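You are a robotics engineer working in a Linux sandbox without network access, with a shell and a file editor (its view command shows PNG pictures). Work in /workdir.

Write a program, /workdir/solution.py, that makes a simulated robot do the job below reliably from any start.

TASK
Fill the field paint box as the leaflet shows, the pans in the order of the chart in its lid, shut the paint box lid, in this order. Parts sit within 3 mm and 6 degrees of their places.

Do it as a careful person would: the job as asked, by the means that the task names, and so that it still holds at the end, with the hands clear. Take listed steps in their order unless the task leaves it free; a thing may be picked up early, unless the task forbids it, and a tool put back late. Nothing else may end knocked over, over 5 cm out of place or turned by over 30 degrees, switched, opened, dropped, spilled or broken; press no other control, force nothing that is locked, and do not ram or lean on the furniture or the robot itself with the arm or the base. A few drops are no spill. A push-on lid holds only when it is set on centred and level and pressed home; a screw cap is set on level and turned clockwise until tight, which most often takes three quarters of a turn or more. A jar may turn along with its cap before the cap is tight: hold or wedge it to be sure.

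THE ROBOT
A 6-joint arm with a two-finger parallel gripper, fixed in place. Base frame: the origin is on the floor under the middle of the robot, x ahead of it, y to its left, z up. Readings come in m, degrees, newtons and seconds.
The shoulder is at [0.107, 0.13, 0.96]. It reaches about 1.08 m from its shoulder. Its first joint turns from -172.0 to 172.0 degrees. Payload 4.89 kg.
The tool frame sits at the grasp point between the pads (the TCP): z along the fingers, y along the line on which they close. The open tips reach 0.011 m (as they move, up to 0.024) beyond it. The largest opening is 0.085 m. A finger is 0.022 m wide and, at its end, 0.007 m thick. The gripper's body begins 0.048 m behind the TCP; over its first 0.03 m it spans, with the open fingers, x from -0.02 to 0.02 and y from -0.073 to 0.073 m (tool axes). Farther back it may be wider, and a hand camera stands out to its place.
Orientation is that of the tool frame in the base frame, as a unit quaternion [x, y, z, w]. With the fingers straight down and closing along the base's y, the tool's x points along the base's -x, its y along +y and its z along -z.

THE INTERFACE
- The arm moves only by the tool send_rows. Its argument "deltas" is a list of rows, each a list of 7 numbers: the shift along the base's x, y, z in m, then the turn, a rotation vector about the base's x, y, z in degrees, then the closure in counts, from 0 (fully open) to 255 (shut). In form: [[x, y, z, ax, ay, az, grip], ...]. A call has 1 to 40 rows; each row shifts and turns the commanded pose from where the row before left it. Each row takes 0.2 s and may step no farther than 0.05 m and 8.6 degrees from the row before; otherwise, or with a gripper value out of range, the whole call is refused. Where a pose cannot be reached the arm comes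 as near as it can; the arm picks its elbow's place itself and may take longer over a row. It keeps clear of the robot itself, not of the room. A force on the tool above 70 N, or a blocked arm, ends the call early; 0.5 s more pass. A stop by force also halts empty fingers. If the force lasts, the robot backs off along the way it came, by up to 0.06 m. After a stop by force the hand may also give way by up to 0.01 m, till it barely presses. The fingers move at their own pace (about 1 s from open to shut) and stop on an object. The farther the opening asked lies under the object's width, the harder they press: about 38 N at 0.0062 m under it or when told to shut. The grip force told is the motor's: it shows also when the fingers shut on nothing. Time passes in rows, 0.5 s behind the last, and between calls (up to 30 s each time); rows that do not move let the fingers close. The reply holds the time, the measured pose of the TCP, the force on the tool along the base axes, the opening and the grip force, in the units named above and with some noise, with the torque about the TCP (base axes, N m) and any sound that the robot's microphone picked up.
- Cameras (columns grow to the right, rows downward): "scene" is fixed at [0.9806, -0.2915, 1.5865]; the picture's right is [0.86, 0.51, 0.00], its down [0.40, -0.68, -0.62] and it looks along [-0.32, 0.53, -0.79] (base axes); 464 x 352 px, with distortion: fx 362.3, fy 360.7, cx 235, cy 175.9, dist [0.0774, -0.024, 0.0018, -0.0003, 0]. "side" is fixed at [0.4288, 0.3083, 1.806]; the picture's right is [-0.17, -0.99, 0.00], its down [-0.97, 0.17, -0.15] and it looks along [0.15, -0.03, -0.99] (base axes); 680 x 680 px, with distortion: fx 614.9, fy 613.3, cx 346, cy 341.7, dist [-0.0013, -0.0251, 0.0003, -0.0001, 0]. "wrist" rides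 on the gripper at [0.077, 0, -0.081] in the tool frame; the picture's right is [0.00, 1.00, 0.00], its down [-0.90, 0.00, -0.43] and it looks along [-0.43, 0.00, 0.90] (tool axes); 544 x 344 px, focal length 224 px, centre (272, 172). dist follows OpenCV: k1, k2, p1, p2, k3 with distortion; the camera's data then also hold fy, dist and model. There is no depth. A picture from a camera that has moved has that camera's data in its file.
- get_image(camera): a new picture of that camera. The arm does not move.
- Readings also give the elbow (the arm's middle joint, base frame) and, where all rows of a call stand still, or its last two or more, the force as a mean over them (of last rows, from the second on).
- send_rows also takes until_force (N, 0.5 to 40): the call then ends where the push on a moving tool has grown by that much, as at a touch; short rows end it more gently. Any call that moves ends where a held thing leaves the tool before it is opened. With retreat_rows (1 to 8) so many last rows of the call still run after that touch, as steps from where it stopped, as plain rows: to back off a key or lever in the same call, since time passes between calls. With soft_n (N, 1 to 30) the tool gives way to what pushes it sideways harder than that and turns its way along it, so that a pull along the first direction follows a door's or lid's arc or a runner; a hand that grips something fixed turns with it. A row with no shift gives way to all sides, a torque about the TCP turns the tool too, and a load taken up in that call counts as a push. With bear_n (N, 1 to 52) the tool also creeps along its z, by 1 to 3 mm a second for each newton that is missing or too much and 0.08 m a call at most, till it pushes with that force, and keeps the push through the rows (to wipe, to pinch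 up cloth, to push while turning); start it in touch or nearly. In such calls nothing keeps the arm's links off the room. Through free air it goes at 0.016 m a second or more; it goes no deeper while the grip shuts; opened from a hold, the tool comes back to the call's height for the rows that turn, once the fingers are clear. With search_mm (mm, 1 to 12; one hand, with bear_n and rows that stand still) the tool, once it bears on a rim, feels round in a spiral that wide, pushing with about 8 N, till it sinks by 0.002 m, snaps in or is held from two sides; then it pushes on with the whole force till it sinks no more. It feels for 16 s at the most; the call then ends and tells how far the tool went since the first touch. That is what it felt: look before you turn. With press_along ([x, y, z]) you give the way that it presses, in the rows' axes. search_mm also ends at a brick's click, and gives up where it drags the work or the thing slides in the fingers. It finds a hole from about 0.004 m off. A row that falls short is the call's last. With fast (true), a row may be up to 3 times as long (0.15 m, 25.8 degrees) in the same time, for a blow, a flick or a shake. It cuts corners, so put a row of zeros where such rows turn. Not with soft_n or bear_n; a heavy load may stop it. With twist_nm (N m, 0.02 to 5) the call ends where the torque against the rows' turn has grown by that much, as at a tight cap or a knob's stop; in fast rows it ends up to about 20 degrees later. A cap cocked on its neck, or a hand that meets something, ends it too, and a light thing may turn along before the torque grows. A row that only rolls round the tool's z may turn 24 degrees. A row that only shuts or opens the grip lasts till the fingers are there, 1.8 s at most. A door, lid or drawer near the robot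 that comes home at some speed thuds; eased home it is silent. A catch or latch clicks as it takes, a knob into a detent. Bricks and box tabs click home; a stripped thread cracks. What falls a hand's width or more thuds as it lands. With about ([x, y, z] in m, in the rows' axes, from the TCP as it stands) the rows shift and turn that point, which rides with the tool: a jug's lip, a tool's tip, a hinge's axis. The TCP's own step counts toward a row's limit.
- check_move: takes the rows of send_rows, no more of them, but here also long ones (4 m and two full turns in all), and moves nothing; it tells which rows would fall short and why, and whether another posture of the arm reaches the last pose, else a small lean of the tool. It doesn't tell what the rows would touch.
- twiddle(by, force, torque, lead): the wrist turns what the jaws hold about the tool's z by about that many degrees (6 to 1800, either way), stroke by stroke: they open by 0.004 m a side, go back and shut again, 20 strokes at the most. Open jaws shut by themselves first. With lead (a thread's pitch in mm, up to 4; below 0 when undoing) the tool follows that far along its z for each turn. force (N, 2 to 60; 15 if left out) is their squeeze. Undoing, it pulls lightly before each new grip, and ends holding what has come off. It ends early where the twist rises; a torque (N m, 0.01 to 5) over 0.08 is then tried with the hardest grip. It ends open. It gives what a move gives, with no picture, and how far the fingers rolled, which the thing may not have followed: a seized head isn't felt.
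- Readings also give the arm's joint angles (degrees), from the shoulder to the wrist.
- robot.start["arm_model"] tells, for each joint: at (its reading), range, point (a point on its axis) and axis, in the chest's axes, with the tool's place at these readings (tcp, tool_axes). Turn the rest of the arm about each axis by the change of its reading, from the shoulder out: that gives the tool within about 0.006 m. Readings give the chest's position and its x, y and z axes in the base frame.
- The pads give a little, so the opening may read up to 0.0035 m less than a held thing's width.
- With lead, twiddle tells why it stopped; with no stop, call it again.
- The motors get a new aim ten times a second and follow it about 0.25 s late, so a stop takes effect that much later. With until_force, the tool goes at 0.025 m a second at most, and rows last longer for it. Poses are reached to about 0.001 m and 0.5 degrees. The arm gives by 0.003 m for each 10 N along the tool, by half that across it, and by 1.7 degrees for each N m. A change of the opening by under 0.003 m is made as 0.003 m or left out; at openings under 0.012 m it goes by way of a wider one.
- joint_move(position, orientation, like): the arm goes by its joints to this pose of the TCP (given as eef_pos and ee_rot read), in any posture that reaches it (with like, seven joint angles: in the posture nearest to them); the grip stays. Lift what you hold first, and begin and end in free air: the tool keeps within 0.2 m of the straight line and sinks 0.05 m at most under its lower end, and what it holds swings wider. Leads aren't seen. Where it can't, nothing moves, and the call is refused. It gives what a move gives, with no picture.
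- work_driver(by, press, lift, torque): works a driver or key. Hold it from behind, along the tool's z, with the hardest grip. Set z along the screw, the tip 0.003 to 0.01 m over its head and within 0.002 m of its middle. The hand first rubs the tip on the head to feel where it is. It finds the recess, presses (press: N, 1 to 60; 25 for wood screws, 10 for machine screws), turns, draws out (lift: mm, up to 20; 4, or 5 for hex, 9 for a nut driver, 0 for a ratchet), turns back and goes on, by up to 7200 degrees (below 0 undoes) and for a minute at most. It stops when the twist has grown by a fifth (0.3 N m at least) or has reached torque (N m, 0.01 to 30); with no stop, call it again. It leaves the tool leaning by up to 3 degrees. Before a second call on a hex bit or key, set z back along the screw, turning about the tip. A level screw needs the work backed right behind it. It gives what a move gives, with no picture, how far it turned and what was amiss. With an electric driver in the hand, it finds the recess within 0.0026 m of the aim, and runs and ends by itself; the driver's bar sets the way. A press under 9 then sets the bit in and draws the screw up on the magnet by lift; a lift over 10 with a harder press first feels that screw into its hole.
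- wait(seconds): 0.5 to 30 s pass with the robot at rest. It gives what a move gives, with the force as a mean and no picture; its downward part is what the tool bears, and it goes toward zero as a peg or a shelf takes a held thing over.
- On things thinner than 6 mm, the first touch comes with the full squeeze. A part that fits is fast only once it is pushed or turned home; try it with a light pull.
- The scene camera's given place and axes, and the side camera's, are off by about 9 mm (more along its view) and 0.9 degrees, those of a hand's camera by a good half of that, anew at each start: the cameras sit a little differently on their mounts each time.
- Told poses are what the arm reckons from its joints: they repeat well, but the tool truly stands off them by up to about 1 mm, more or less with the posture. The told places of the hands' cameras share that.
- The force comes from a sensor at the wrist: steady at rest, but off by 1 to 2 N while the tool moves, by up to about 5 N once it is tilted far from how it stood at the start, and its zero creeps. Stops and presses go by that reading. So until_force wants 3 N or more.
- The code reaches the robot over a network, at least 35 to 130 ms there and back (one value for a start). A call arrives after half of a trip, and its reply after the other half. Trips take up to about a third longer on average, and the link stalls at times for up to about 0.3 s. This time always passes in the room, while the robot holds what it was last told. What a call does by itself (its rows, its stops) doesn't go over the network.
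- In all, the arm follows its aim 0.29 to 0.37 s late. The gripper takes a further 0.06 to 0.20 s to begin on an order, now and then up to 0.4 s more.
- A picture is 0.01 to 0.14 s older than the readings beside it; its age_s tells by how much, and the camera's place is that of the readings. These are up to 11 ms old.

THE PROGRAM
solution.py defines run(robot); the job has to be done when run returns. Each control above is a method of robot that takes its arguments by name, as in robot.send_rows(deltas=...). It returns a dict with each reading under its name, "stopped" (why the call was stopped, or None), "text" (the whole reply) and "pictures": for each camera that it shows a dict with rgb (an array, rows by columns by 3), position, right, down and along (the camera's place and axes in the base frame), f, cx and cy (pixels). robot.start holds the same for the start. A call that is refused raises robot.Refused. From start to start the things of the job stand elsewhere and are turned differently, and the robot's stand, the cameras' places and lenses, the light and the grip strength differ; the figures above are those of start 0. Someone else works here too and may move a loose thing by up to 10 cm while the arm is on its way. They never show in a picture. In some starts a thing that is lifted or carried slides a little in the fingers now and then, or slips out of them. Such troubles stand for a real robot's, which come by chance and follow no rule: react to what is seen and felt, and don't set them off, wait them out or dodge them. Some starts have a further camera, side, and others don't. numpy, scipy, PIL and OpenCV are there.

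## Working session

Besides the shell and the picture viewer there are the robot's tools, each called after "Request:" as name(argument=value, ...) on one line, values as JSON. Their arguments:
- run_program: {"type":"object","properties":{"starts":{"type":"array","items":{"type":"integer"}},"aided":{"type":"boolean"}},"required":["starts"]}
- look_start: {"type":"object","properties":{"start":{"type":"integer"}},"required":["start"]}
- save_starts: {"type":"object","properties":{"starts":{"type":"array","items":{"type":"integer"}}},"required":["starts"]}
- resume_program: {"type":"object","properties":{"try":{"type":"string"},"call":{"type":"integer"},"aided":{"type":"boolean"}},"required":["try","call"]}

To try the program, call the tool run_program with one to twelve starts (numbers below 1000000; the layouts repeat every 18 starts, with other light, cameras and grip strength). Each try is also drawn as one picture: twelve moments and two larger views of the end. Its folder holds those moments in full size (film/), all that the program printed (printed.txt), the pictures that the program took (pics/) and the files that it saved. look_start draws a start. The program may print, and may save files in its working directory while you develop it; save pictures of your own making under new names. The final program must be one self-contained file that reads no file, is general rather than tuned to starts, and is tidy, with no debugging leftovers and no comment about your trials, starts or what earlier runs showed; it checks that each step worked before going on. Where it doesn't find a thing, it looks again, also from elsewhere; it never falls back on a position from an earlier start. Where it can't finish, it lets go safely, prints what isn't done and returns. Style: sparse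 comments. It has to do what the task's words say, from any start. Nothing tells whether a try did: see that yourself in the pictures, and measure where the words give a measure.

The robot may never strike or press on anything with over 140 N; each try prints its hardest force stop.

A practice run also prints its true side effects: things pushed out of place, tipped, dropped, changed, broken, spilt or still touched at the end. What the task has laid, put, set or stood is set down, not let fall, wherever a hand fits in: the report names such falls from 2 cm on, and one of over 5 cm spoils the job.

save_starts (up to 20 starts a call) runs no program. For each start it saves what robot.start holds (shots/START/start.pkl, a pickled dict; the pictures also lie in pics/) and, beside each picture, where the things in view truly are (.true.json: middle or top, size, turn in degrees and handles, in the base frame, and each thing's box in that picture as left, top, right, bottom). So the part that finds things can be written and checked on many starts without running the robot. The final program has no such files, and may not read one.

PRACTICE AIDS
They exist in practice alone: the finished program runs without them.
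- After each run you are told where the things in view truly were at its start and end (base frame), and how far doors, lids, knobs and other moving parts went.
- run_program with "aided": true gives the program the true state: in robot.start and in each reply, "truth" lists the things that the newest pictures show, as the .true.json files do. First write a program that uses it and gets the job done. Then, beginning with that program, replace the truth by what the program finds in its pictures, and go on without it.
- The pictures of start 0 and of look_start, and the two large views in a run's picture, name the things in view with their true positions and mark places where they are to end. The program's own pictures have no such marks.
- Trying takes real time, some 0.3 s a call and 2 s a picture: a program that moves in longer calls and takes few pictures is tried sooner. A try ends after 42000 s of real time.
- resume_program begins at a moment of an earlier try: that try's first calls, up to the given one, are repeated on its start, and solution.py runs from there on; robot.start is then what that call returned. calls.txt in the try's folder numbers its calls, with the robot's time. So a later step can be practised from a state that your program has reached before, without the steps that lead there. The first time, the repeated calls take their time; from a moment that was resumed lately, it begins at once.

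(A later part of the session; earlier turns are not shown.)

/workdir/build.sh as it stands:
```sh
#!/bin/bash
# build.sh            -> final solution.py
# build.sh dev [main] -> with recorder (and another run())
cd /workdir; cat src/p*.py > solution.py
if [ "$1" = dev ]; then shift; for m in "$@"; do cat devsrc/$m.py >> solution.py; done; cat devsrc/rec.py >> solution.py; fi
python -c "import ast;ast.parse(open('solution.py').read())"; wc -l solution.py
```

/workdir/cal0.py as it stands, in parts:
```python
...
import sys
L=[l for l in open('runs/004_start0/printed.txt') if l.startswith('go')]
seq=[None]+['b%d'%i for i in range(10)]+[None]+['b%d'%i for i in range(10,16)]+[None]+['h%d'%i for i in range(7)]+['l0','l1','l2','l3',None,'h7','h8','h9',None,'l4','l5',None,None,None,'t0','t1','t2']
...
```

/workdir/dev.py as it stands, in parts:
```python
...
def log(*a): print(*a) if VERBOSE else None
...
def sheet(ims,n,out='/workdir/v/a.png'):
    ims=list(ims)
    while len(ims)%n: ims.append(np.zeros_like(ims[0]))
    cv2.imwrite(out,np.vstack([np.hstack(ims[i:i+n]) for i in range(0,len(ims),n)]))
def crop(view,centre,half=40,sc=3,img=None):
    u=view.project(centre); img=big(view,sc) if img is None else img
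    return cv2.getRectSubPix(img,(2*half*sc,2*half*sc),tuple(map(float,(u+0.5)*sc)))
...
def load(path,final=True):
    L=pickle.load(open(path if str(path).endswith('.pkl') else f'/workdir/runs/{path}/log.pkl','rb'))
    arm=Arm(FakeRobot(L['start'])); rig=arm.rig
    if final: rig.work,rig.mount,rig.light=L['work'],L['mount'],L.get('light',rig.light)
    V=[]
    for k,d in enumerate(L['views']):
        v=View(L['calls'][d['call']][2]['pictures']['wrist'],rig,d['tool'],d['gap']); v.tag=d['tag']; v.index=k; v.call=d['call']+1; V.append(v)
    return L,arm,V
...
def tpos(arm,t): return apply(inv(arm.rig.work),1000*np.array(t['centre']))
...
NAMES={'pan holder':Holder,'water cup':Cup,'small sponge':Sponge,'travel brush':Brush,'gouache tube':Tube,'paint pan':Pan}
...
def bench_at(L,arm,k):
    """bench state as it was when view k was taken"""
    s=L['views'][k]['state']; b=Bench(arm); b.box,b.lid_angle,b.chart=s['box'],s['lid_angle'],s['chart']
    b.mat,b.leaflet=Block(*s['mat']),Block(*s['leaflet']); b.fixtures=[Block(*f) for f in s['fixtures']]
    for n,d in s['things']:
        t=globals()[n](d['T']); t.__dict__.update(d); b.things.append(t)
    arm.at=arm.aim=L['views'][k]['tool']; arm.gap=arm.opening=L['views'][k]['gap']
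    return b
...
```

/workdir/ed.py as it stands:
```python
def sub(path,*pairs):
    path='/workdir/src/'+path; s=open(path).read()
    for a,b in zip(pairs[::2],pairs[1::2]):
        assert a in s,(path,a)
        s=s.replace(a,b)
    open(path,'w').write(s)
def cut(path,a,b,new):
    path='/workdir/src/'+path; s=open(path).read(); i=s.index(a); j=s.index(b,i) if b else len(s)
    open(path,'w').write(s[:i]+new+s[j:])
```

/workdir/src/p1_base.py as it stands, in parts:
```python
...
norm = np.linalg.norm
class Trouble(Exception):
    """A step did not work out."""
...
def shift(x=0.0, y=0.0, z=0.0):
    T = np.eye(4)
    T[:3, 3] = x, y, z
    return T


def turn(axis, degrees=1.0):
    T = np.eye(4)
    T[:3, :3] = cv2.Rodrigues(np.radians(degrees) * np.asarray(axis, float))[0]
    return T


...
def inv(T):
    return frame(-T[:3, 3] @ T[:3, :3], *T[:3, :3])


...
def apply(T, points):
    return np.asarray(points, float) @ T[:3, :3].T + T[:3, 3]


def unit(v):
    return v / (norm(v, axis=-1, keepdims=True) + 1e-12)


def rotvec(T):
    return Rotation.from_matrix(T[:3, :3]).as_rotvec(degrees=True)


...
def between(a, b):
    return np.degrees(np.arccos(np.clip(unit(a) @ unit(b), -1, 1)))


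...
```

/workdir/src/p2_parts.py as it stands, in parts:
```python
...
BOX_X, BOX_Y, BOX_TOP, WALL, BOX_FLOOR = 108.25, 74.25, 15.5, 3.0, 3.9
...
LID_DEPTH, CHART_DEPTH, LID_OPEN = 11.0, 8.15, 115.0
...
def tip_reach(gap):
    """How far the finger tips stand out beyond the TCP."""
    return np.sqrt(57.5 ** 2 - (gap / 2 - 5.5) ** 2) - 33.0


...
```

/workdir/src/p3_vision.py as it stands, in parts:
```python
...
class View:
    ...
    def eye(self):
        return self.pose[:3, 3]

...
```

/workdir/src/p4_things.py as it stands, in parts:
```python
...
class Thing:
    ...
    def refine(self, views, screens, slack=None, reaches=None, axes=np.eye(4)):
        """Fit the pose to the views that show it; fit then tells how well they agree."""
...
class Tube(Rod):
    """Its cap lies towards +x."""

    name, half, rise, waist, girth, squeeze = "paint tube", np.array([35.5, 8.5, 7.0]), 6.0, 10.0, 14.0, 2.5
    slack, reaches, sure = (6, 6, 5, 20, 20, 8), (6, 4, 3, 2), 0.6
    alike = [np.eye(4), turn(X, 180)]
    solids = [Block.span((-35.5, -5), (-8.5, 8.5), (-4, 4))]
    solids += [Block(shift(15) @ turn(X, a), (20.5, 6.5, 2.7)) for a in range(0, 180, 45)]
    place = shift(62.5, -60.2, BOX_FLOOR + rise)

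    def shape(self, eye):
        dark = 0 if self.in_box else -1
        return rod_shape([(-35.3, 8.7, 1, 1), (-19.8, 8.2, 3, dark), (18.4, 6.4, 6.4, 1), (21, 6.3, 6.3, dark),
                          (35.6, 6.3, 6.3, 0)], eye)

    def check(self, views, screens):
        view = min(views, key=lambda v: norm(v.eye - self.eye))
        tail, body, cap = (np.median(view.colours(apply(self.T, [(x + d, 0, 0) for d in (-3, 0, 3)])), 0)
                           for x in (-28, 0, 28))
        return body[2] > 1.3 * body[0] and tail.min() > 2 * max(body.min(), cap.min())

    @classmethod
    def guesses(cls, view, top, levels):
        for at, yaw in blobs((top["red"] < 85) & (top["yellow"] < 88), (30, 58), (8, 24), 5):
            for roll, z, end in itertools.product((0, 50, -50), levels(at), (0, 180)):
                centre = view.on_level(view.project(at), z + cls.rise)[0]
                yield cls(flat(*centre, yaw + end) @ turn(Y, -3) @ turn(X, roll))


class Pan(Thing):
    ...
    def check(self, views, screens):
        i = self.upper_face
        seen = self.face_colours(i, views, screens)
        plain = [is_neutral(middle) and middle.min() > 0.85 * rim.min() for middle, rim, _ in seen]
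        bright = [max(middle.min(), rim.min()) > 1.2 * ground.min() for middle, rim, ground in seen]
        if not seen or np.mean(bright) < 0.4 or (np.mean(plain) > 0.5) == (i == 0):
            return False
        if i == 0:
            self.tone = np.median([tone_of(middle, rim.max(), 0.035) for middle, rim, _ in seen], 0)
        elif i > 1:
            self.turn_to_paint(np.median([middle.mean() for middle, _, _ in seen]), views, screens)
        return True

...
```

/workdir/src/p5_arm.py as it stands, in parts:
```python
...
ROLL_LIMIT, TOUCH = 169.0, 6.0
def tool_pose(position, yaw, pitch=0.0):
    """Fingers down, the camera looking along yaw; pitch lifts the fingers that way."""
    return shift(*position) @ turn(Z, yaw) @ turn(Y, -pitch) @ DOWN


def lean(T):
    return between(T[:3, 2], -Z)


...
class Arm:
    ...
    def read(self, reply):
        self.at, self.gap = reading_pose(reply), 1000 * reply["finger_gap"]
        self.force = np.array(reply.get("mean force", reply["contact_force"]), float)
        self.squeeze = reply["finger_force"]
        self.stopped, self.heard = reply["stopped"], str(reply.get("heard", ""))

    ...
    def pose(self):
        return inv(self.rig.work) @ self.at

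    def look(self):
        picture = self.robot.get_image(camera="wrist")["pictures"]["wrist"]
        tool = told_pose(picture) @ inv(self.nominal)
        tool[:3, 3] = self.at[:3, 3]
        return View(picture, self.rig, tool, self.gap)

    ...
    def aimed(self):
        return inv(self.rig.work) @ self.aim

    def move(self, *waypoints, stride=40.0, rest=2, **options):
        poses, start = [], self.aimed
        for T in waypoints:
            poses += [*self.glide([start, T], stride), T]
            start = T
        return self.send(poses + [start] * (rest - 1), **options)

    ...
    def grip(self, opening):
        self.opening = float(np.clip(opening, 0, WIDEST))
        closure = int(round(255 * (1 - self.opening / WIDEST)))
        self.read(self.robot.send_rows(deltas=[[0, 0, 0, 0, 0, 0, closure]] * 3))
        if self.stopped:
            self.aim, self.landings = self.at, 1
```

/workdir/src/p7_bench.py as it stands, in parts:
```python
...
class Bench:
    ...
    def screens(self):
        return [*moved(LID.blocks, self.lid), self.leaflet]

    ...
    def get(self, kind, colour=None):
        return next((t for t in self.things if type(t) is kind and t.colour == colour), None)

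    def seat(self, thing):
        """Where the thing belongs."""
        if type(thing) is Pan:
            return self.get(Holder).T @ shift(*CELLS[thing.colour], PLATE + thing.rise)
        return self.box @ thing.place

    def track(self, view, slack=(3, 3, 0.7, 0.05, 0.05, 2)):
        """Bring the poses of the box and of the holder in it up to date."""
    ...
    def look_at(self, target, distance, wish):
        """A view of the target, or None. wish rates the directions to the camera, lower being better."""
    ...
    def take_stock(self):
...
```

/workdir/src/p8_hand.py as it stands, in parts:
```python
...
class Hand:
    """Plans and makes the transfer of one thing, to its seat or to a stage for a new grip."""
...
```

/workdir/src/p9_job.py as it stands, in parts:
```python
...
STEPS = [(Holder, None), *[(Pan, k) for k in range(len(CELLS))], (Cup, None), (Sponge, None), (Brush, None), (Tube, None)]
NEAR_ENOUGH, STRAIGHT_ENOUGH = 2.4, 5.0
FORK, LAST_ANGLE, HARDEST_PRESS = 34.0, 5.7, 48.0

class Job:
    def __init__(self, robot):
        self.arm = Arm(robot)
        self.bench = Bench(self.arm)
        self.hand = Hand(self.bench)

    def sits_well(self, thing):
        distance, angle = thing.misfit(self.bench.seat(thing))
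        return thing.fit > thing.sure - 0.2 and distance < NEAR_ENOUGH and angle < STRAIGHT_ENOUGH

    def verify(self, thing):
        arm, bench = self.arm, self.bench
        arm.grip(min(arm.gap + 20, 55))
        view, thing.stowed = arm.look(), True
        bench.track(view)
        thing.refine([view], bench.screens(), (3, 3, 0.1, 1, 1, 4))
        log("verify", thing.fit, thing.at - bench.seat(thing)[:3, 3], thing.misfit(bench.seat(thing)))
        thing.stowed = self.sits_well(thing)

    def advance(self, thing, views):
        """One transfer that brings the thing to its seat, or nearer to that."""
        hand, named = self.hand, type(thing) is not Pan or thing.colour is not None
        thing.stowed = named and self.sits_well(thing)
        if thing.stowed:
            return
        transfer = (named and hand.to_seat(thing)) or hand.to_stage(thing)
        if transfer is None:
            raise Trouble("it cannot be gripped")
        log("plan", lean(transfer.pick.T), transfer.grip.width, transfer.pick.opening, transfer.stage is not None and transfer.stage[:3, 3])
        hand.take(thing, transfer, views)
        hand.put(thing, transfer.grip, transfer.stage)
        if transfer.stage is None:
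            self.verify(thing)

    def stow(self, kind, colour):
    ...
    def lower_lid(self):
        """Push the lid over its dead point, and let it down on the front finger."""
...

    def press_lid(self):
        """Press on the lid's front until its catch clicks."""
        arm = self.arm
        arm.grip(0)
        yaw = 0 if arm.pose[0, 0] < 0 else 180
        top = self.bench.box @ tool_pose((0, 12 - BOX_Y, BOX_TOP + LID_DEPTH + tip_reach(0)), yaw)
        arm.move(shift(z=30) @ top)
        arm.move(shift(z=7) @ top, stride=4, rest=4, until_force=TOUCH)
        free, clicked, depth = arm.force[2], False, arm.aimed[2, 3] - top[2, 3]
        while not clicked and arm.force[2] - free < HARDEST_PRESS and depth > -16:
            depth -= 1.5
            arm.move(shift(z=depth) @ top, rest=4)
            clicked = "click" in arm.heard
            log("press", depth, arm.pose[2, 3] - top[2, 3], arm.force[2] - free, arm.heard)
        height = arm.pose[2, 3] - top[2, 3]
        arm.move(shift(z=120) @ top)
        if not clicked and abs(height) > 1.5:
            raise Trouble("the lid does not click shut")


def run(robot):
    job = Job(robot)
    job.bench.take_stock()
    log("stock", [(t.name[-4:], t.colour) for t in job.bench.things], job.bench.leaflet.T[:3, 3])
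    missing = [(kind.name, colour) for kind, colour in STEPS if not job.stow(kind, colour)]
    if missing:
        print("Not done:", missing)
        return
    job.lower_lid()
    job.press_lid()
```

View /workdir/v/a.png

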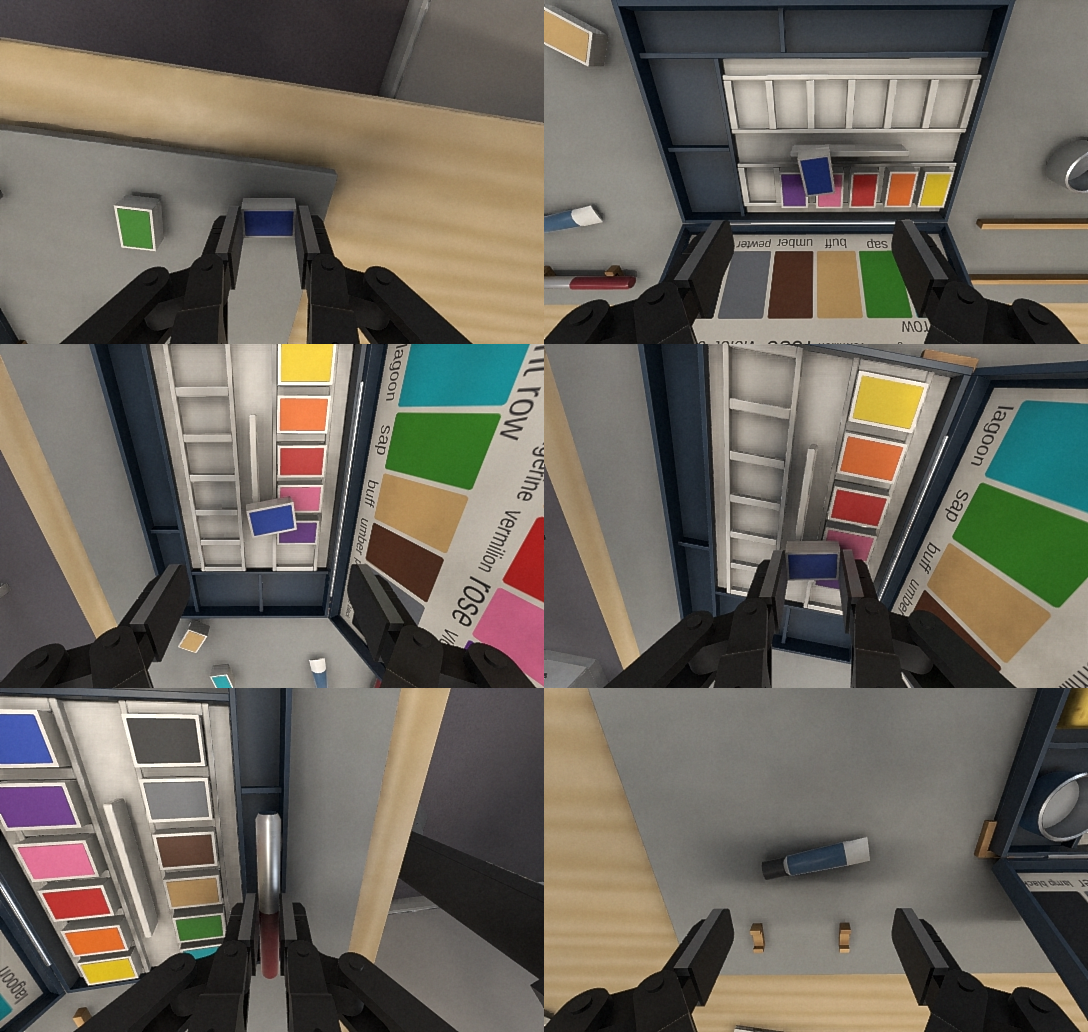

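```bash
cd /workdir && cat > /tmp/e.py <<'E'
import sys; sys.path.insert(0,'/workdir')
from ed import *
sub('p4_things.py','''    alike = [np.eye(4), turn(X, 180)]
''','''    alike = [turn(X, a + b) for a in (0, 180) for b in (0, 10, -10)]
''')
cut('p9_job.py','    def press_lid(self):',None,'''    def press_lid(self):
        """Press on the lid's front until its catch has clicked and it sinks no more."""
        arm = self.arm
        arm.grip(0)
        yaw = 0 if arm.pose[0, 0] < 0 else 180
        top = self.bench.box @ tool_pose((0, 12 - BOX_Y, BOX_TOP + LID_DEPTH + tip_reach(0)), yaw)
        arm.move(shift(z=30) @ top)
        arm.move(shift(z=7) @ top, stride=4, rest=4, until_force=TOUCH)
        free, clicked, depth = arm.force[2], False, arm.aimed[2, 3] - top[2, 3]
        while arm.force[2] - free < (FIRM_PRESS if clicked else HARDEST_PRESS) and depth > -18:
            depth -= 1.5
            arm.move(shift(z=depth) @ top, rest=4)
            clicked |= "click" in arm.heard
            log("press", depth, arm.pose[2, 3] - top[2, 3], arm.force[2] - free, arm.heard)
        height = arm.pose[2, 3] - top[2, 3]
        arm.move(shift(z=CLEAR_HEIGHT) @ top)
        if height > (2.2 if clicked else 1.0):
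            raise Trouble("the lid does not click shut")

    def misplaced(self):
        """The steps whose things are not in their seats, going by two new views of the box."""
        bench, views = self.bench, []
        for x in (-25, 45):
            earlier = [unit(v.eye) for v in views]
            views += filter(None, [bench.look_at((x, -15, 10), 200, lambda d: between(d, Z) + 60 * abs(d[0]))])
        for view in views:
            bench.track(view)
        for thing in bench.things:
            if thing.stowed and type(thing) is not Holder:
                thing.stowed = self.sits_well(thing.refine(views, bench.screens(), SETTLED))
                log("final", thing.name, thing.colour, thing.fit, thing.at - bench.seat(thing)[:3, 3], thing.stowed)
        log("box", bench.box[:3, 3], rotvec(bench.box))
        return [step for step in STEPS if not (bench.get(*step) and bench.get(*step).stowed)]

    def work(self):
        self.bench.take_stock()
        log("stock", len(self.bench.things), self.bench.leaflet.T[:3, 3])
        while self.left:
            self.stow(*self.left[0])
            self.left.pop(0)
        self.left = self.misplaced()
        while self.left:
            self.stow(*self.left[0])
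            self.left.pop(0)
        self.lower_lid()
        self.press_lid()


def run(robot):
    job = Job(robot)
    try:
        job.work()
    except (Trouble, robot.Refused) as trouble:
        names = [kind.name if colour is None else f"pan {colour + 1}" for kind, colour in job.left]
        print(f"Stopped: {trouble}. Not done: {', '.join(names + ['shutting the lid'])}.")
    else:
        print("The box is filled and shut.")
''')
sub('p9_job.py','FORK, LAST_ANGLE, HARDEST_PRESS = 34.0, 5.7, 48.0','''FORK, LAST_ANGLE, FIRM_PRESS, HARDEST_PRESS, CLEAR_HEIGHT = 34.0, 5.7, 12.0, 48.0, 150.0
SETTLED = (3, 3, 0.1, 1, 1, 4)''',
'thing.refine([view], bench.screens(), (3, 3, 0.1, 1, 1, 4))','thing.refine([view], bench.screens(), SETTLED)',
'''        self.hand = Hand(self.bench)
''','''        self.hand, self.left = Hand(self.bench), list(STEPS)
''',
'''                    if thing.stowed:
                        return True
''','''                    if thing.stowed:
                        return
''',
'''        return False

    def fork_pose''','''        log("TROUBLE gave up", kind.name, colour)

    def fork_pose''')
E
python /tmp/e.py && ./build.sh dev
cat > rep.py <<'E'
"""short report of aided runs: python rep.py 015"""
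from dev import *
def final_truth(L,arm):
    """last truth of each thing name near the box"""
    T=[c[2]['truth'] for c in L['calls'] if c[0]=='get_image' and c[2].get('truth')]
    return T
for d in sorted(glob.glob(f'runs/{sys.argv[1]}_start*'),key=lambda s:int(s.split('start')[1])):
    if len(sys.argv)>2 and d.split('start')[1] not in sys.argv[2:]: continue
    lines=open(d+'/log.txt').read().split('\n')
    print('---',d[5:],open(d+'/printed.txt').read().strip().replace('\n',' | ')[-200:])
    cur=''; n=0; out=[]
    for l in lines:
        w=l.split()
        if len(w)<3: continue
        if w[2]=='==': cur=w[4 if w[3] in('paint','pan','water') else 3]+(w[5] if w[4]=='pan' else ''); n+=1
        if w[2]=='TROUBLE': out.append(f"{w[0]} {w[1]} {cur}: {' '.join(w[3:])[:48]}")
        if w[2]=='SLID' and cur.startswith('pan'): out.append(f'{w[1]} {cur} slid')
        if w[2]=='final' and w[-1]=='False': out.append(' '.join(w[1:]))
    pr=[l.split() for l in lines if ' press ' in l]
    rods=[l[l.index('['):l.index(']')+1] for l in lines if ' final ' in l and 'pan' not in l]
    print('   looks',n,'|',' '.join(rods),'| lid',pr and (pr[-1][4],pr[-1][5],any(p[-1]=='click' for p in pr)),[' '.join(l.split()[3:]) for l in lines if l.split()[2:3]==['box']])
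    prev=None
    for o in out:
        key=o.split(' ',2)[-1]
        if key!=prev: print('    ',o)
        prev=key
E
```

```text
2111 solution.py
```

Request:
run_program(starts=[1,3,5,6,8,9,17], aided=true)

```text
start 1: the program ran to its end; ended at 1240 s after 588 calls; force stops 0; side effects: none; picture: runs/015_start1/film.png
truly, at the start (base frame, m): pan holder middle [0.648, 0.549, 0.768], turned -45.0 degrees; paint pan middle [0.473, 0.554, 0.746], turned 85.0 degrees; paint pan middle [0.785, 0.089, 0.757], turned -147.0 degrees; paint pan middle [0.863, 0.213, 0.757], turned -160.0 degrees; paint pan middle [0.886, 0.434, 0.754], turned -27.0 degrees; paint pan middle [0.91, -0.074, 0.746], turned -116.0 degrees; paint pan middle [0.385, 0.503, 0.746], turned 23.0 degrees; paint pan middle [1.026, 0.281, 0.757], turned 60.0 degrees; paint pan middle [0.605, 0.455, 0.757], turned 5.0 degrees; paint pan middle [0.942, 0.417, 0.746], turned -75.0 degrees; paint pan middle [0.655, 0.226, 0.757], turned 1.0 degrees; paint pan middle [0.511, 0.593, 0.75], turned 144.0 degrees; paint pan middle [0.897, 0.01, 0.757], turned 53.0 degrees; travel brush middle [1.002, 0.238, 0.762], turned -45.0 degrees; gouache tube middle [0.905, 0.179, 0.757], turned -121.0 degrees; small sponge middle [0.94, 0.119, 0.759], turned 38.0 degrees
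truly, at the end (base frame, m): pan holder middle [0.722, 0.324, 0.764], turned -45.0 degrees; paint pan middle [0.696, 0.391, 0.764], turned 135.0 degrees; paint pan middle [0.715, 0.373, 0.764], turned -45.0 degrees; paint pan middle [0.734, 0.355, 0.764], turned -45.0 degrees; paint pan middle [0.752, 0.337, 0.764], turned -45.0 degrees; paint pan middle [0.77, 0.318, 0.764], turned -45.0 degrees; paint pan middle [0.789, 0.299, 0.764], turned -45.0 degrees; paint pan middle [0.654, 0.349, 0.764], turned 135.0 degrees; paint pan middle [0.672, 0.331, 0.764], turned 135.0 degrees; paint pan middle [0.691, 0.312, 0.764], turned -45.0 degrees; paint pan middle [0.71, 0.294, 0.764], turned -45.0 degrees; paint pan middle [0.729, 0.275, 0.764], turned 135.0 degrees; paint pan middle [0.747, 0.257, 0.764], turned -45.0 degrees; travel brush middle [0.657, 0.286, 0.761], turned -44.0 degrees; gouache tube middle [0.731, 0.212, 0.761], turned -45.0 degrees; small sponge middle [0.777, 0.227, 0.763], turned -45.0 degrees
The box is filled and shut.
cpu 177 calls 588 views 155

start 3: the program ran to its end; ended at 1123 s after 565 calls; force stops 0; side effects: none; picture: runs/015_start3/film.png
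truly, at the start (base frame, m): pan holder middle [0.578, 0.549, 0.768], turned -45.0 degrees; paint pan middle [0.467, 0.444, 0.757], turned -45.0 degrees; paint pan middle [0.876, 0.244, 0.757], turned 65.0 degrees; paint pan middle [0.709, 0.493, 0.757], turned -6.0 degrees; paint pan middle [0.518, 0.289, 0.757], turned -130.0 degrees; paint pan middle [0.785, 0.037, 0.757], turned 22.0 degrees; paint pan middle [0.419, 0.416, 0.757], turned 146.0 degrees; paint pan middle [0.773, 0.115, 0.757], turned 47.0 degrees; paint pan middle [0.288, 0.521, 0.746], turned -139.0 degrees; paint pan middle [0.762, 0.204, 0.757], turned -144.0 degrees; paint pan middle [0.503, 0.38, 0.757], turned 25.0 degrees; paint pan middle [0.46, 0.503, 0.757], turned -45.0 degrees; paint pan middle [0.92, 0.172, 0.757], turned 97.0 degrees; travel brush middle [0.931, 0.238, 0.762], turned -45.0 degrees; gouache tube middle [0.991, 0.266, 0.747], turned -34.0 degrees; small sponge middle [0.845, -0.028, 0.748], turned -43.0 degrees
truly, at the end (base frame, m): pan holder middle [0.651, 0.324, 0.764], turned -45.0 degrees; paint pan middle [0.626, 0.391, 0.764], turned -45.0 degrees; paint pan middle [0.645, 0.373, 0.764], turned 135.0 degrees; paint pan middle [0.663, 0.355, 0.764], turned 135.0 degrees; paint pan middle [0.682, 0.336, 0.764], turned -45.0 degrees; paint pan middle [0.699, 0.317, 0.764], turned -45.0 degrees; paint pan middle [0.718, 0.299, 0.764], turned 134.0 degrees; paint pan middle [0.584, 0.349, 0.764], turned 135.0 degrees; paint pan middle [0.602, 0.331, 0.764], turned -45.0 degrees; paint pan middle [0.62, 0.312, 0.764], turned -45.0 degrees; paint pan middle [0.639, 0.294, 0.764], turned -45.0 degrees; paint pan middle [0.658, 0.275, 0.764], turned -45.0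 degrees; paint pan middle [0.676, 0.257, 0.764], turned 135.0 degrees; travel brush middle [0.586, 0.286, 0.761], turned -45.0 degrees; gouache tube middle [0.991, 0.266, 0.747], turned -35.0 degrees; small sponge middle [0.706, 0.227, 0.763], turned -45.0 degrees
The box is filled and shut.
cpu 179 calls 565 views 165

start 5: the program ran to its end; ended at 1478 s after 708 calls; force stops 0; side effects: none; picture: runs/015_start5/film.png
truly, at the start (base frame, m): pan holder middle [0.472, 0.655, 0.768], turned -45.0 degrees; paint pan middle [0.343, 0.655, 0.757], turned -143.0 degrees; paint pan middle [0.673, 0.25, 0.757], turned -105.0 degrees; paint pan middle [0.382, 0.433, 0.757], turned -72.0 degrees; paint pan middle [0.48, 0.309, 0.757], turned -135.0 degrees; paint pan middle [0.945, 0.235, 0.746], turned -43.0 degrees; paint pan middle [0.221, 0.572, 0.752], turned 64.0 degrees; paint pan middle [0.81, 0.299, 0.757], turned -145.0 degrees; paint pan middle [0.36, 0.493, 0.757], turned 78.0 degrees; paint pan middle [0.688, 0.494, 0.757], turned 46.0 degrees; paint pan middle [0.61, 0.629, 0.757], turned -173.0 degrees; paint pan middle [0.274, 0.601, 0.757], turned -125.0 degrees; paint pan middle [0.843, 0.112, 0.746], turned -38.0 degrees; travel brush middle [0.825, 0.344, 0.762], turned -45.0 degrees; gouache tube middle [0.732, 0.289, 0.757], turned -26.0 degrees; small sponge middle [0.92, 0.335, 0.757], turned 102.0 degrees
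truly, at the end (base frame, m): pan holder middle [0.545, 0.431, 0.764], turned -46.0 degrees; paint pan middle [0.521, 0.498, 0.764], turned -46.0 degrees; paint pan middle [0.54, 0.479, 0.764], turned -45.0 degrees; paint pan middle [0.558, 0.461, 0.764], turned -46.0 degrees; paint pan middle [0.576, 0.442, 0.764], turned -46.0 degrees; paint pan middle [0.594, 0.424, 0.764], turned -46.0 degrees; paint pan middle [0.612, 0.405, 0.764], turned -46.0 degrees; paint pan middle [0.479, 0.456, 0.764], turned -46.0 degrees; paint pan middle [0.497, 0.438, 0.764], turned 134.0 degrees; paint pan middle [0.532, 0.4, 0.764], turned 134.0 degrees; paint pan middle [0.551, 0.381, 0.764], turned 134.0 degrees; paint pan middle [0.57, 0.363, 0.764], turned -46.0 degrees; travel brush middle [0.479, 0.392, 0.761], turned -45.0 degrees; gouache tube middle [0.553, 0.318, 0.761], turned -46.0 degrees; small sponge middle [0.6, 0.333, 0.763], turned 135.0 degrees; water cup middle [0.642, 0.376, 0.764], turned -81.0 degrees
The box is filled and shut.
cpu 283 calls 708 views 212

start 6: the program ran to its end; ended at 2242 s after 1048 calls; force stops 0; side effects: none; picture: runs/015_start6/film.png
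truly, at the start (base frame, m): pan holder middle [0.578, 0.549, 0.768], turned -45.0 degrees; paint pan middle [0.455, 0.658, 0.746], turned -60.0 degrees; paint pan middle [0.754, 0.069, 0.757], turned -45.0 degrees; paint pan middle [0.771, 0.412, 0.757], turned 49.0 degrees; paint pan middle [0.623, 0.183, 0.757], turned 4.0 degrees; paint pan middle [1.001, 0.081, 0.746], turned 156.0 degrees; paint pan middle [0.499, 0.421, 0.757], turned -134.0 degrees; paint pan middle [0.705, 0.021, 0.75], turned -160.0 degrees; paint pan middle [0.316, 0.5, 0.746], turned -109.0 degrees; paint pan middle [0.823, 0.366, 0.757], turned 100.0 degrees; paint pan middle [0.691, 0.51, 0.757], turned -57.0 degrees; paint pan middle [0.425, 0.457, 0.757], turned -128.0 degrees; paint pan middle [0.913, 0.144, 0.757], turned -118.0 degrees; travel brush middle [0.931, 0.238, 0.762], turned -45.0 degrees; gouache tube middle [0.835, 0.214, 0.757], turned -45.0 degrees; small sponge middle [0.889, -0.002, 0.748], turned 111.0 degrees
truly, at the end (base frame, m): pan holder middle [0.652, 0.324, 0.764], turned -45.0 degrees; paint pan middle [0.626, 0.392, 0.764], turned -44.0 degrees; paint pan middle [0.646, 0.373, 0.764], turned -44.0 degrees; paint pan middle [0.771, 0.412, 0.757], turned 49.0 degrees; paint pan middle [0.682, 0.336, 0.764], turned -45.0 degrees; paint pan middle [0.701, 0.317, 0.764], turned 135.0 degrees; paint pan middle [0.719, 0.299, 0.764], turned 136.0 degrees; paint pan middle [0.584, 0.349, 0.764], turned 135.0 degrees; paint pan middle [0.603, 0.331, 0.764], turned -45.0 degrees; paint pan middle [0.64, 0.293, 0.764], turned -44.0 degrees; paint pan middle [0.658, 0.275, 0.764], turned 136.0 degrees; paint pan middle [0.677, 0.257, 0.764], turned 135.0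 degrees; travel brush middle [0.588, 0.288, 0.761], turned -45.0 degrees; gouache tube middle [0.66, 0.214, 0.761], turned -44.0 degrees; small sponge middle [0.706, 0.227, 0.763], turned 135.0 degrees; water cup middle [0.748, 0.27, 0.764], turned -77.0 degrees
The box is filled and shut.
cpu 525 calls 1048 views 328

start 8: the program ran to its end; ended at 1493 s after 744 calls; force stops 0; side effects: none; picture: runs/015_start8/film.png
truly, at the start (base frame, m): pan holder middle [0.507, 0.691, 0.768], turned -45.0 degrees; paint pan middle [0.362, 0.645, 0.757], turned -109.0 degrees; paint pan middle [0.718, 0.221, 0.757], turned -4.0 degrees; paint pan middle [0.733, 0.591, 0.753], turned 135.0 degrees; paint pan middle [0.54, 0.334, 0.757], turned -42.0 degrees; paint pan middle [0.932, 0.4, 0.75], turned 51.0 degrees; paint pan middle [0.333, 0.579, 0.757], turned 131.0 degrees; paint pan middle [0.774, 0.286, 0.757], turned -1.0 degrees; paint pan middle [0.217, 0.657, 0.746], turned 18.0 degrees; paint pan middle [0.692, 0.313, 0.757], turned -133.0 degrees; paint pan middle [0.437, 0.529, 0.757], turned -165.0 degrees; paint pan middle [0.29, 0.675, 0.746], turned 130.0 degrees; paint pan middle [0.916, 0.271, 0.753], turned 65.0 degrees; travel brush middle [0.861, 0.38, 0.762], turned -45.0 degrees; gouache tube middle [0.765, 0.356, 0.757], turned -45.0 degrees; small sponge middle [0.825, 0.189, 0.758], turned 76.0 degrees
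truly, at the end (base frame, m): pan holder middle [0.581, 0.466, 0.764], turned -45.0 degrees; paint pan middle [0.556, 0.533, 0.764], turned -45.0 degrees; paint pan middle [0.575, 0.515, 0.764], turned 135.0 degrees; paint pan middle [0.593, 0.496, 0.764], turned 135.0 degrees; paint pan middle [0.612, 0.478, 0.764], turned -45.0 degrees; paint pan middle [0.629, 0.46, 0.764], turned 135.0 degrees; paint pan middle [0.649, 0.441, 0.764], turned 136.0 degrees; paint pan middle [0.513, 0.49, 0.764], turned 134.0 degrees; paint pan middle [0.533, 0.473, 0.764], turned -44.0 degrees; paint pan middle [0.551, 0.454, 0.764], turned -45.0 degrees; paint pan middle [0.569, 0.436, 0.764], turned 135.0 degrees; paint pan middle [0.588, 0.417, 0.764], turned 134.0 degrees; paint pan middle [0.606, 0.399, 0.764], turned -45.0 degrees; travel brush middle [0.515, 0.428, 0.761], turned -45.0 degrees; gouache tube middle [0.588, 0.354, 0.761], turned -45.0 degrees; small sponge middle [0.636, 0.368, 0.763], turned 135.0 degrees
The box is filled and shut.
cpu 257 calls 744 views 238

start 9: the program ran to its end; ended at 1017 s after 534 calls; force stops 0; side effects: none; picture: runs/015_start9/film.png
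truly, at the start (base frame, m): pan holder middle [0.542, 0.514, 0.768], turned -45.0 degrees; paint pan middle [0.382, 0.499, 0.757], turned 169.0 degrees; paint pan middle [0.75, 0.047, 0.757], turned -132.0 degrees; paint pan middle [0.628, 0.1, 0.757], turned -33.0 degrees; paint pan middle [0.682, 0.124, 0.757], turned 95.0 degrees; paint pan middle [0.815, 0.011, 0.757], turned -118.0 degrees; paint pan middle [0.393, 0.382, 0.757], turned -179.0 degrees; paint pan middle [0.767, 0.124, 0.757], turned 79.0 degrees; paint pan middle [0.32, 0.452, 0.753], turned 94.0 degrees; paint pan middle [0.865, 0.314, 0.754], turned -9.0 degrees; paint pan middle [0.479, 0.242, 0.757], turned 124.0 degrees; paint pan middle [0.438, 0.464, 0.757], turned -112.0 degrees; paint pan middle [0.855, 0.03, 0.757], turned 146.0 degrees; travel brush middle [0.896, 0.203, 0.762], turned -45.0 degrees; gouache tube middle [0.838, 0.127, 0.757], turned 126.0 degrees; small sponge middle [0.909, 0.095, 0.759], turned -31.0 degrees
truly, at the end (base frame, m): pan holder middle [0.616, 0.29, 0.764], turned -45.0 degrees; paint pan middle [0.591, 0.357, 0.764], turned 135.0 degrees; paint pan middle [0.61, 0.338, 0.764], turned -46.0 degrees; paint pan middle [0.628, 0.32, 0.764], turned -46.0 degrees; paint pan middle [0.647, 0.301, 0.764], turned 136.0 degrees; paint pan middle [0.666, 0.283, 0.764], turned -45.0 degrees; paint pan middle [0.684, 0.264, 0.764], turned 135.0 degrees; paint pan middle [0.548, 0.315, 0.764], turned 135.0 degrees; paint pan middle [0.567, 0.296, 0.764], turned 135.0 degrees; paint pan middle [0.586, 0.277, 0.764], turned -45.0 degrees; paint pan middle [0.605, 0.259, 0.764], turned 135.0 degrees; paint pan middle [0.623, 0.241, 0.764], turned 135.0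 degrees; paint pan middle [0.641, 0.222, 0.764], turned 135.0 degrees; travel brush middle [0.55, 0.251, 0.761], turned -45.0 degrees; gouache tube middle [0.624, 0.177, 0.761], turned -46.0 degrees; small sponge middle [0.671, 0.192, 0.763], turned -45.0 degrees
The box is filled and shut.
cpu 146 calls 534 views 151

start 17: the program ran to its end; ended at 1562 s after 685 calls; force stops 0; side effects: none; picture: runs/015_start17/film.png
truly, at the start (base frame, m): pan holder middle [0.542, 0.655, 0.768], turned -45.0 degrees; paint pan middle [0.407, 0.684, 0.753], turned 75.0 degrees; paint pan middle [0.729, 0.146, 0.757], turned -128.0 degrees; paint pan middle [0.496, 0.483, 0.757], turned -3.0 degrees; paint pan middle [0.736, 0.298, 0.757], turned -157.0 degrees; paint pan middle [0.989, 0.31, 0.757], turned -12.0 degrees; paint pan middle [0.27, 0.607, 0.746], turned -145.0 degrees; paint pan middle [0.872, 0.319, 0.757], turned -37.0 degrees; paint pan middle [0.424, 0.501, 0.757], turned 50.0 degrees; paint pan middle [0.835, 0.466, 0.757], turned 178.0 degrees; paint pan middle [0.755, 0.549, 0.757], turned 165.0 degrees; paint pan middle [0.45, 0.625, 0.757], turned -103.0 degrees; paint pan middle [0.842, 0.07, 0.746], turned 113.0 degrees; travel brush middle [0.896, 0.344, 0.762], turned -45.0 degrees; gouache tube middle [0.8, 0.275, 0.757], turned -157.0 degrees; small sponge middle [0.921, 0.204, 0.756], turned -169.0 degrees
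truly, at the end (base frame, m): pan holder middle [0.616, 0.43, 0.764], turned -45.0 degrees; paint pan middle [0.591, 0.498, 0.764], turned 135.0 degrees; paint pan middle [0.61, 0.48, 0.764], turned -45.0 degrees; paint pan middle [0.628, 0.461, 0.764], turned -46.0 degrees; paint pan middle [0.647, 0.442, 0.764], turned -45.0 degrees; paint pan middle [0.664, 0.423, 0.764], turned -46.0 degrees; paint pan middle [0.683, 0.405, 0.764], turned 135.0 degrees; paint pan middle [0.548, 0.455, 0.764], turned 134.0 degrees; paint pan middle [0.567, 0.437, 0.764], turned 134.0 degrees; paint pan middle [0.585, 0.419, 0.764], turned -45.0 degrees; paint pan middle [0.755, 0.549, 0.757], turned 165.0 degrees; paint pan middle [0.622, 0.381, 0.764], turned 135.0 degrees; paint pan middle [0.641, 0.363, 0.764], turned 135.0 degrees; travel brush middle [0.549, 0.392, 0.761], turned -45.0 degrees; gouache tube middle [0.624, 0.318, 0.761], turned -44.0 degrees; small sponge middle [0.671, 0.334, 0.763], turned 134.0 degrees
The box is filled and shut.
cpu 290 calls 685 views 189
```

```bash
cd /workdir; python rep.py 015
```

```text
--- 015_start1 The box is filled and shut. | cpu 177 calls 588 views 155
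   looks 25 | [-1.0 -0.0 0.1] [1.2 -0.5 -0.1] [1.2 1.8 0.6] [-0.8 -0.3 0.1] | lid ('-0.03', '25.82', True) ['[0.2 0.5 0.2] [-0.3 0.0 -0.0]']
     v37 pan0 slid
     c164 v54 pan3: it cannot be gripped
     v59 pan3 slid
--- 015_start3 The box is filled and shut. | cpu 179 calls 565 views 165
   looks 38 | [0.4 -0.2 0.2] [0.5 -0.4 0.5] [0.3 -0.7 0.9] | lid ('0.26', '13.84', True) ['[0.1 0.5 -0.1] [-0.3 -0.0 0.2]']
     c448 v124 tube: it cannot be gripped
     c494 v142 tube: gave up paint tube None
     c502 v146 tube: it cannot be gripped
     c548 v164 tube: gave up paint tube None
--- 015_start5 The box is filled and shut. | cpu 283 calls 708 views 212
   looks 33 | [0.3 -0.8 -0.8] [1.2 -0.2 -0.7] [0.4 0.5 -0.3] [-1.2 -2.3 -0.1] | lid ('0.10', '28.24', True) ['[-0.0 0.3 0.5] [-0.2 -0.3 -0.2]']
     v167 final paint tube None 0.97 [-1.2 -2.3 -0.1] False
     c690 v211 tube: gave up paint tube None
--- 015_start6 The box is filled and shut. | cpu 525 calls 1048 views 328
   looks 77 | [0.3 -0.3 0.5] [0.4 -0.5 0.1] [1.0 2.7 -0.1] | lid ('0.51', '22.74', True) ['[-0.3 0.0 0.1] [-0.2 0.1 0.0]']
     c139 v51 pan2: it cannot be gripped
     c185 v69 pan2: gave up paint pan 2
     v80 pan4 slid
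     c295 v97 pan6: it sits badly in the fingers
     v121 pan8 slid
     c489 v143 pan11: a move was cut short (stopped in row 14: the hel
     v150 pan11 slid
     c578 v165 pan11: it sits badly in the fingers
     c581 v166 pan11: in recover a move was cut short (stopped in row 
     v171 pan11 slid
     c596 v171 pan11: it sits badly in the fingers
     v173 pan11 slid
     c626 v178 pan11: it sits badly in the fingers
     v180 pan11 slid
     c650 v185 pan11: it sits badly in the fingers
     c740 v209 brush: a move was cut short (stopped in row 5: the held
     c842 v243 tube: it cannot be gripped
     c878 v259 tube: gave up paint tube None
     v261 final brush None 0.75 [1.0 2.7 -0.1] False
     c886 v263 pan2: it cannot be gripped
     c932 v281 pan2: gave up paint pan 2
     c936 v283 brush: it cannot be gripped
     c975 v301 tube: it cannot be gripped
     c1031 v327 tube: gave up paint tube None
--- 015_start8 The box is filled and shut. | cpu 257 calls 744 views 238
   looks 42 | [-0.1 0.1 -0.3] [1.5 0.2 -0.2] [0.5 0.4 -0.2] | lid ('1.03', '13.04', True) ['[-0.1 -0.3 0.2] [-0.2 -0.1 -0.0]']
     v27 pan0 slid
     c185 v56 pan4: it is not where it was
     c631 v188 tube: it cannot be gripped
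     c632 v188 tube: gave up paint tube None
--- 015_start9 The box is filled and shut. | cpu 146 calls 534 views 151
   looks 23 | [0.3 -0.2 -0.2] [1.5 -0.4 -0.5] [0.9 -0.4 -0.1] [-1.4 -1.3 -0.0] | lid ('0.61', '24.69', True) ['[0.0 0.7 0.2] [-0.1 -0.1 -0.0]']
--- 015_start17 The box is filled and shut. | cpu 290 calls 685 views 189
   looks 44 | [-0.2 -0.0 0.0] [0.5 0.5 -0.0] [0.1 -0.9 0.5] [-1.4 -1.5 -0.3] | lid ('0.82', '18.32', True) ['[0.2 0.4 0.1] [-0.2 -0.1 0.2]']
     c249 v67 pan6: a move was cut short (stopped in row 10: the hel
     v84 pan8 slid
     c352 v92 pan9: it cannot be gripped
     c398 v110 pan9: gave up paint pan 9
     c411 v114 pan10: a move was cut short (stopped in row 11: the hel
     c419 v117 pan10: it is not where it was
     c623 v170 pan9: it cannot be gripped
     c669 v188 pan9: gave up paint pan 9
```

```bash
cd /workdir && for s in 1 6 8 17; do echo "--- $s"; grep -B1 -A6 -E "SLID" runs/015_start$s/log.txt | grep -E " held |SLID|TROUBLE" | grep -B1 -A1 SLID | grep -vE "^--|SLID" | cut -c1-110; done | head -70; python - <<'E'
import sys; sys.path.insert(0,'/workdir')
from dev import *
L,arm,V=load('015_start6')
r=L['calls'][L['views'][97]['call']][2]; print(r.keys()); print(r.get('truth')[:2] if r.get('truth') else None)
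E
```

```text
--- 1
c96 v37 held 0.95 [0.4 -0.0 0.5] [0.0 -0.1 0.0] 30.00 18.50
c178 v59 held 0.66 [1.8 -0.0 -0.1] [0.2 -0.5 -0.4] 20.00 16.70
c424 v116 held 0.86 [0.5 -0.1 1.1] [-0.1 5.8 -0.2] 30.00 18.20
c539 v145 held 0.68 [-0.6 -0.5 1.8] [0.0 -3.1 0.0] 11.90 18.80
c559 v151 held 0.75 [0.5 0.2 1.0] [-0.0 1.9 -0.1] 14.90 19.30
--- 6
c223 v80 held 1.00 [1.4 -0.0 -0.5] [0.2 7.2 -0.2] 29.90 18.20
c275 v91 held 1.00 [0.5 -0.1 1.4] [-0.1 0.1 -0.2] 29.90 18.90
c295 v97 held 1.00 [1.5 -0.0 2.3] [0.1 -4.7 -0.3] 29.90 18.70
c295 v97 TROUBLE it sits badly in the fingers
c395 v121 held 0.92 [0.0 -0.0 0.1] [0.1 -3.1 -0.0] 29.90 18.60
c508 v150 held 0.80 [1.1 -0.2 -0.9] [-0.0 -10.8 -0.1] 29.90 18.40
c532 v155 held 0.86 [1.3 -0.1 -0.8] [0.3 -1.0 0.2] 12.20 18.50
c555 v160 held 0.84 [0.9 0.0 -2.4] [-0.5 -1.4 0.2] 12.20 18.50
c578 v165 held 0.99 [-0.6 0.0 1.2] [0.2 -7.2 -0.1] 29.90 18.80
c578 v165 TROUBLE it sits badly in the fingers
c596 v171 held 0.98 [1.1 0.0 -0.5] [0.0 -6.3 0.0] 29.90 18.30
c596 v171 TROUBLE it sits badly in the fingers
c600 v173 held 0.74 [-0.4 0.0 -0.2] [0.2 6.4 0.1] 29.90 17.80
c626 v178 held 0.99 [0.2 -0.1 0.4] [-0.0 -6.8 -0.1] 29.90 19.00
c626 v178 TROUBLE it sits badly in the fingers
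c630 v180 held 0.92 [-0.1 0.1 -0.3] [0.1 5.4 0.1] 29.90 18.30
c650 v185 held 0.99 [-0.9 0.1 1.4] [0.1 -5.1 0.0] 29.90 18.20
c650 v185 TROUBLE it sits badly in the fingers
c721 v204 held 0.59 [1.2 0.0 -0.6] [-0.2 -2.5 0.2] 33.30 3.60
c794 v222 held 0.75 [0.8 0.0 -0.1] [-0.0 2.2 0.0] 15.00 19.40
--- 8
c70 v27 held 0.97 [0.2 -0.1 0.3] [0.1 3.0 -0.1] 30.00 18.40
c122 v39 held 1.00 [-1.8 -0.1 1.5] [0.1 -8.0 -0.3] 20.70 18.10
c478 v130 held 0.63 [1.1 -0.1 -0.1] [0.0 0.0 -0.2] 33.60 3.90
--- 17
c312 v84 held 1.00 [0.1 -0.1 0.7] [0.2 4.7 -0.3] 20.00 18.60
c586 v159 held 0.75 [0.5 -0.1 -2.3] [0.0 0.2 0.1] 11.60 19.50
c606 v165 held 0.86 [-2.6 0.1 -1.9] [0.0 -3.3 0.3] 14.90 18.90
dict_keys(['stopped', 'text', 'taken', 'truth', 'pictures'])
[{'name': 'pan holder', 'centre': [0.651, 0.324, 0.764], 'size': [0.162, 0.116, 0.018], 'yaw': -45.0, 'tilt': 0, 'foot_top_z': [0.755, 0.773]}, {'name': 'paint pan', 'centre': [0.626, 0.391, 0.764], 'size': [0.02, 0.03, 0.012], 'yaw': -44.0, 'tilt': 0, 'foot_top_z': [0.758, 0.77]}]
```

```bash
cd /workdir && for r in runs/014* runs/015*; do echo -n "$r "; grep gripped $r/log.txt | sed -n 3p | cut -d' ' -f4,5; done; cat > /tmp/a.py <<'E'
import sys; sys.path.insert(0,'/workdir')
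from dev import *
L,arm,V=load('015_start6')
ims=[]
for k in (79,80,96,97,170,171,173,177,178,180):
    v=V[k]; b=bench_at(L,arm,k); tool=inv(arm.rig.work)@v.tool
    r=L['calls'][L['views'][k]['call']][2]
    u=min([u for u in r['truth'] if u['name']=='paint pan'],key=lambda u:norm(tpos(arm,u)-tool[:3,3]),default=None)
    print(k,u and (apply(inv(tool),tpos(arm,u)).round(1),u['tilt']),round(lean(tool),1))
    ims.append(crop(v,apply(tool,(0,0,25)),42,3))
sheet(ims,5)
E
python /tmp/a.py
```

```text
runs/014_start0 29.90 17.10
runs/014_start2 29.90 18.10
runs/014_start4 30.00 16.90
runs/014_start7 30.00 5.20
runs/015_start1 30.00 19.10
runs/015_start17 30.00 19.20
runs/015_start3 30.00 18.60
runs/015_start5 30.10 16.90
runs/015_start6 29.90 19.10
runs/015_start8 30.00 19.10
runs/015_start9 30.00 17.70
79 (array([ 0.8,  0.6, 21.3]), 0) 14.9
80 (array([ 0.8,  0.1, 20.5]), 0) 14.7
96 (array([-4.4, -1.2, 26.1]), 90) 30.1
97 (array([-3.3,  0.3, 27.4]), 1) 59.8
170 (array([-3.3,  1.2, 24.6]), 90) 30.3
171 (array([-4.2,  1. , 24.7]), 1) 59.7
173 (array([-4. ,  0.4, 24.6]), 83) 23.7
177 (array([-4.1,  1.1, 24.4]), 90) 26.0
178 (array([-4.8,  1.3, 24.7]), 3) 61.0
180 (array([-4.1,  0.2, 24.9]), 83) 19.2
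```

View /workdir/v/a.png

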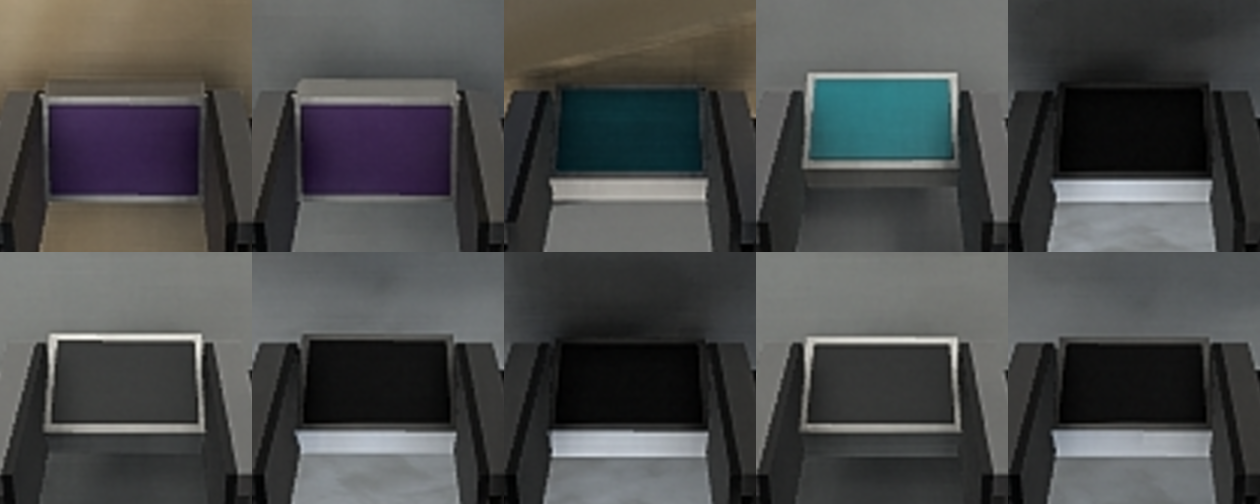

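```bash
cd /workdir && cat > t_slide.py <<'E'
from dev import *
def pairs(run):
    L,arm,V=load(run); out=[]; first=None
    for k,d in enumerate(L['views']):
        held=[t for t in (d['state'] or {}).get('things',[]) if t[1]['held']]
        if not held: first=None; continue
        r=L['calls'][d['call']][2]; tool=inv(arm.rig.work)@d['tool']; kind=globals()[held[0][0]]
        c=[u for u in r.get('truth',[]) if NAMES[u['name']] is kind]
        u=min(c,key=lambda u:norm(tpos(arm,u)-tool[:3,3]),default=None)
        if u is None or norm(tpos(arm,u)-tool[:3,3])>45: u=None
        if first is None: first=(k,tool,u,held[0][1]['T']); continue
        out.append((kind,first,(k,tool,u)))
    return L,arm,V,out
if __name__=='__main__':
  for run in sys.argv[1:]:
    L,arm,V,P=pairs(run); n=0
    for kind,(k0,t0,u0,T0),(k1,t1,u1) in P:
        if u0 is None or u1 is None: continue
        n+=1
        d=apply(inv(t1),tpos(arm,u1))-apply(inv(t0),tpos(arm,u0)); T1=t1@inv(t0)@T0
        dt=u1['tilt']-between(T1[:3,2],Z) if kind is Pan else 0
        if norm(d)>1.4 or abs(dt)>2.5: print(run,kind.name,k0,k1,'tool d',d.round(1),'world',(t1[:3,:3]@d).round(1),'dtilt',round(dt),'lean',round(lean(t0)),round(lean(t1)))
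    print(run,n,len(P))
E
python t_slide.py 015_start{1,3,5,6,8,9,17}
```

```text
Shell command timed out.
Tool interaction exceeded 880.0 seconds.
```

```bash

```

```text
(no output)
```

```bash
cd /workdir; free -m; ls -la runs/015_start6/log.pkl; du -sh runs; df -h . | tail -1; ps aux --sort=-%mem | head -4 | cut -c1-150; ls t_slide.py
```

```text
               total        used        free      shared  buff/cache   available
Mem:            3984         247        3838          13          44        3737
Swap:              0           0           0
-rw-r--r-- 1 agent agent 191007182 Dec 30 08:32 runs/015_start6/log.pkl
2.5G	runs
/dev/vda        252G  4.0G   78G   5% /
USER       PID %CPU %MEM    VSZ   RSS TTY      STAT START   TIME COMMAND
root         1  0.2  0.3  67228 12772 ?        S<Ll 02:04   1:21 /process_api --firecracker-init --addr 0.0.0.0:2024 --max-ws-buffer-size 32768 --bloc
agent     4742  0.0  0.1   5392  4324 ?        Ss   09:37   0:00 bash /dev/fd/3
t_slide.py
```

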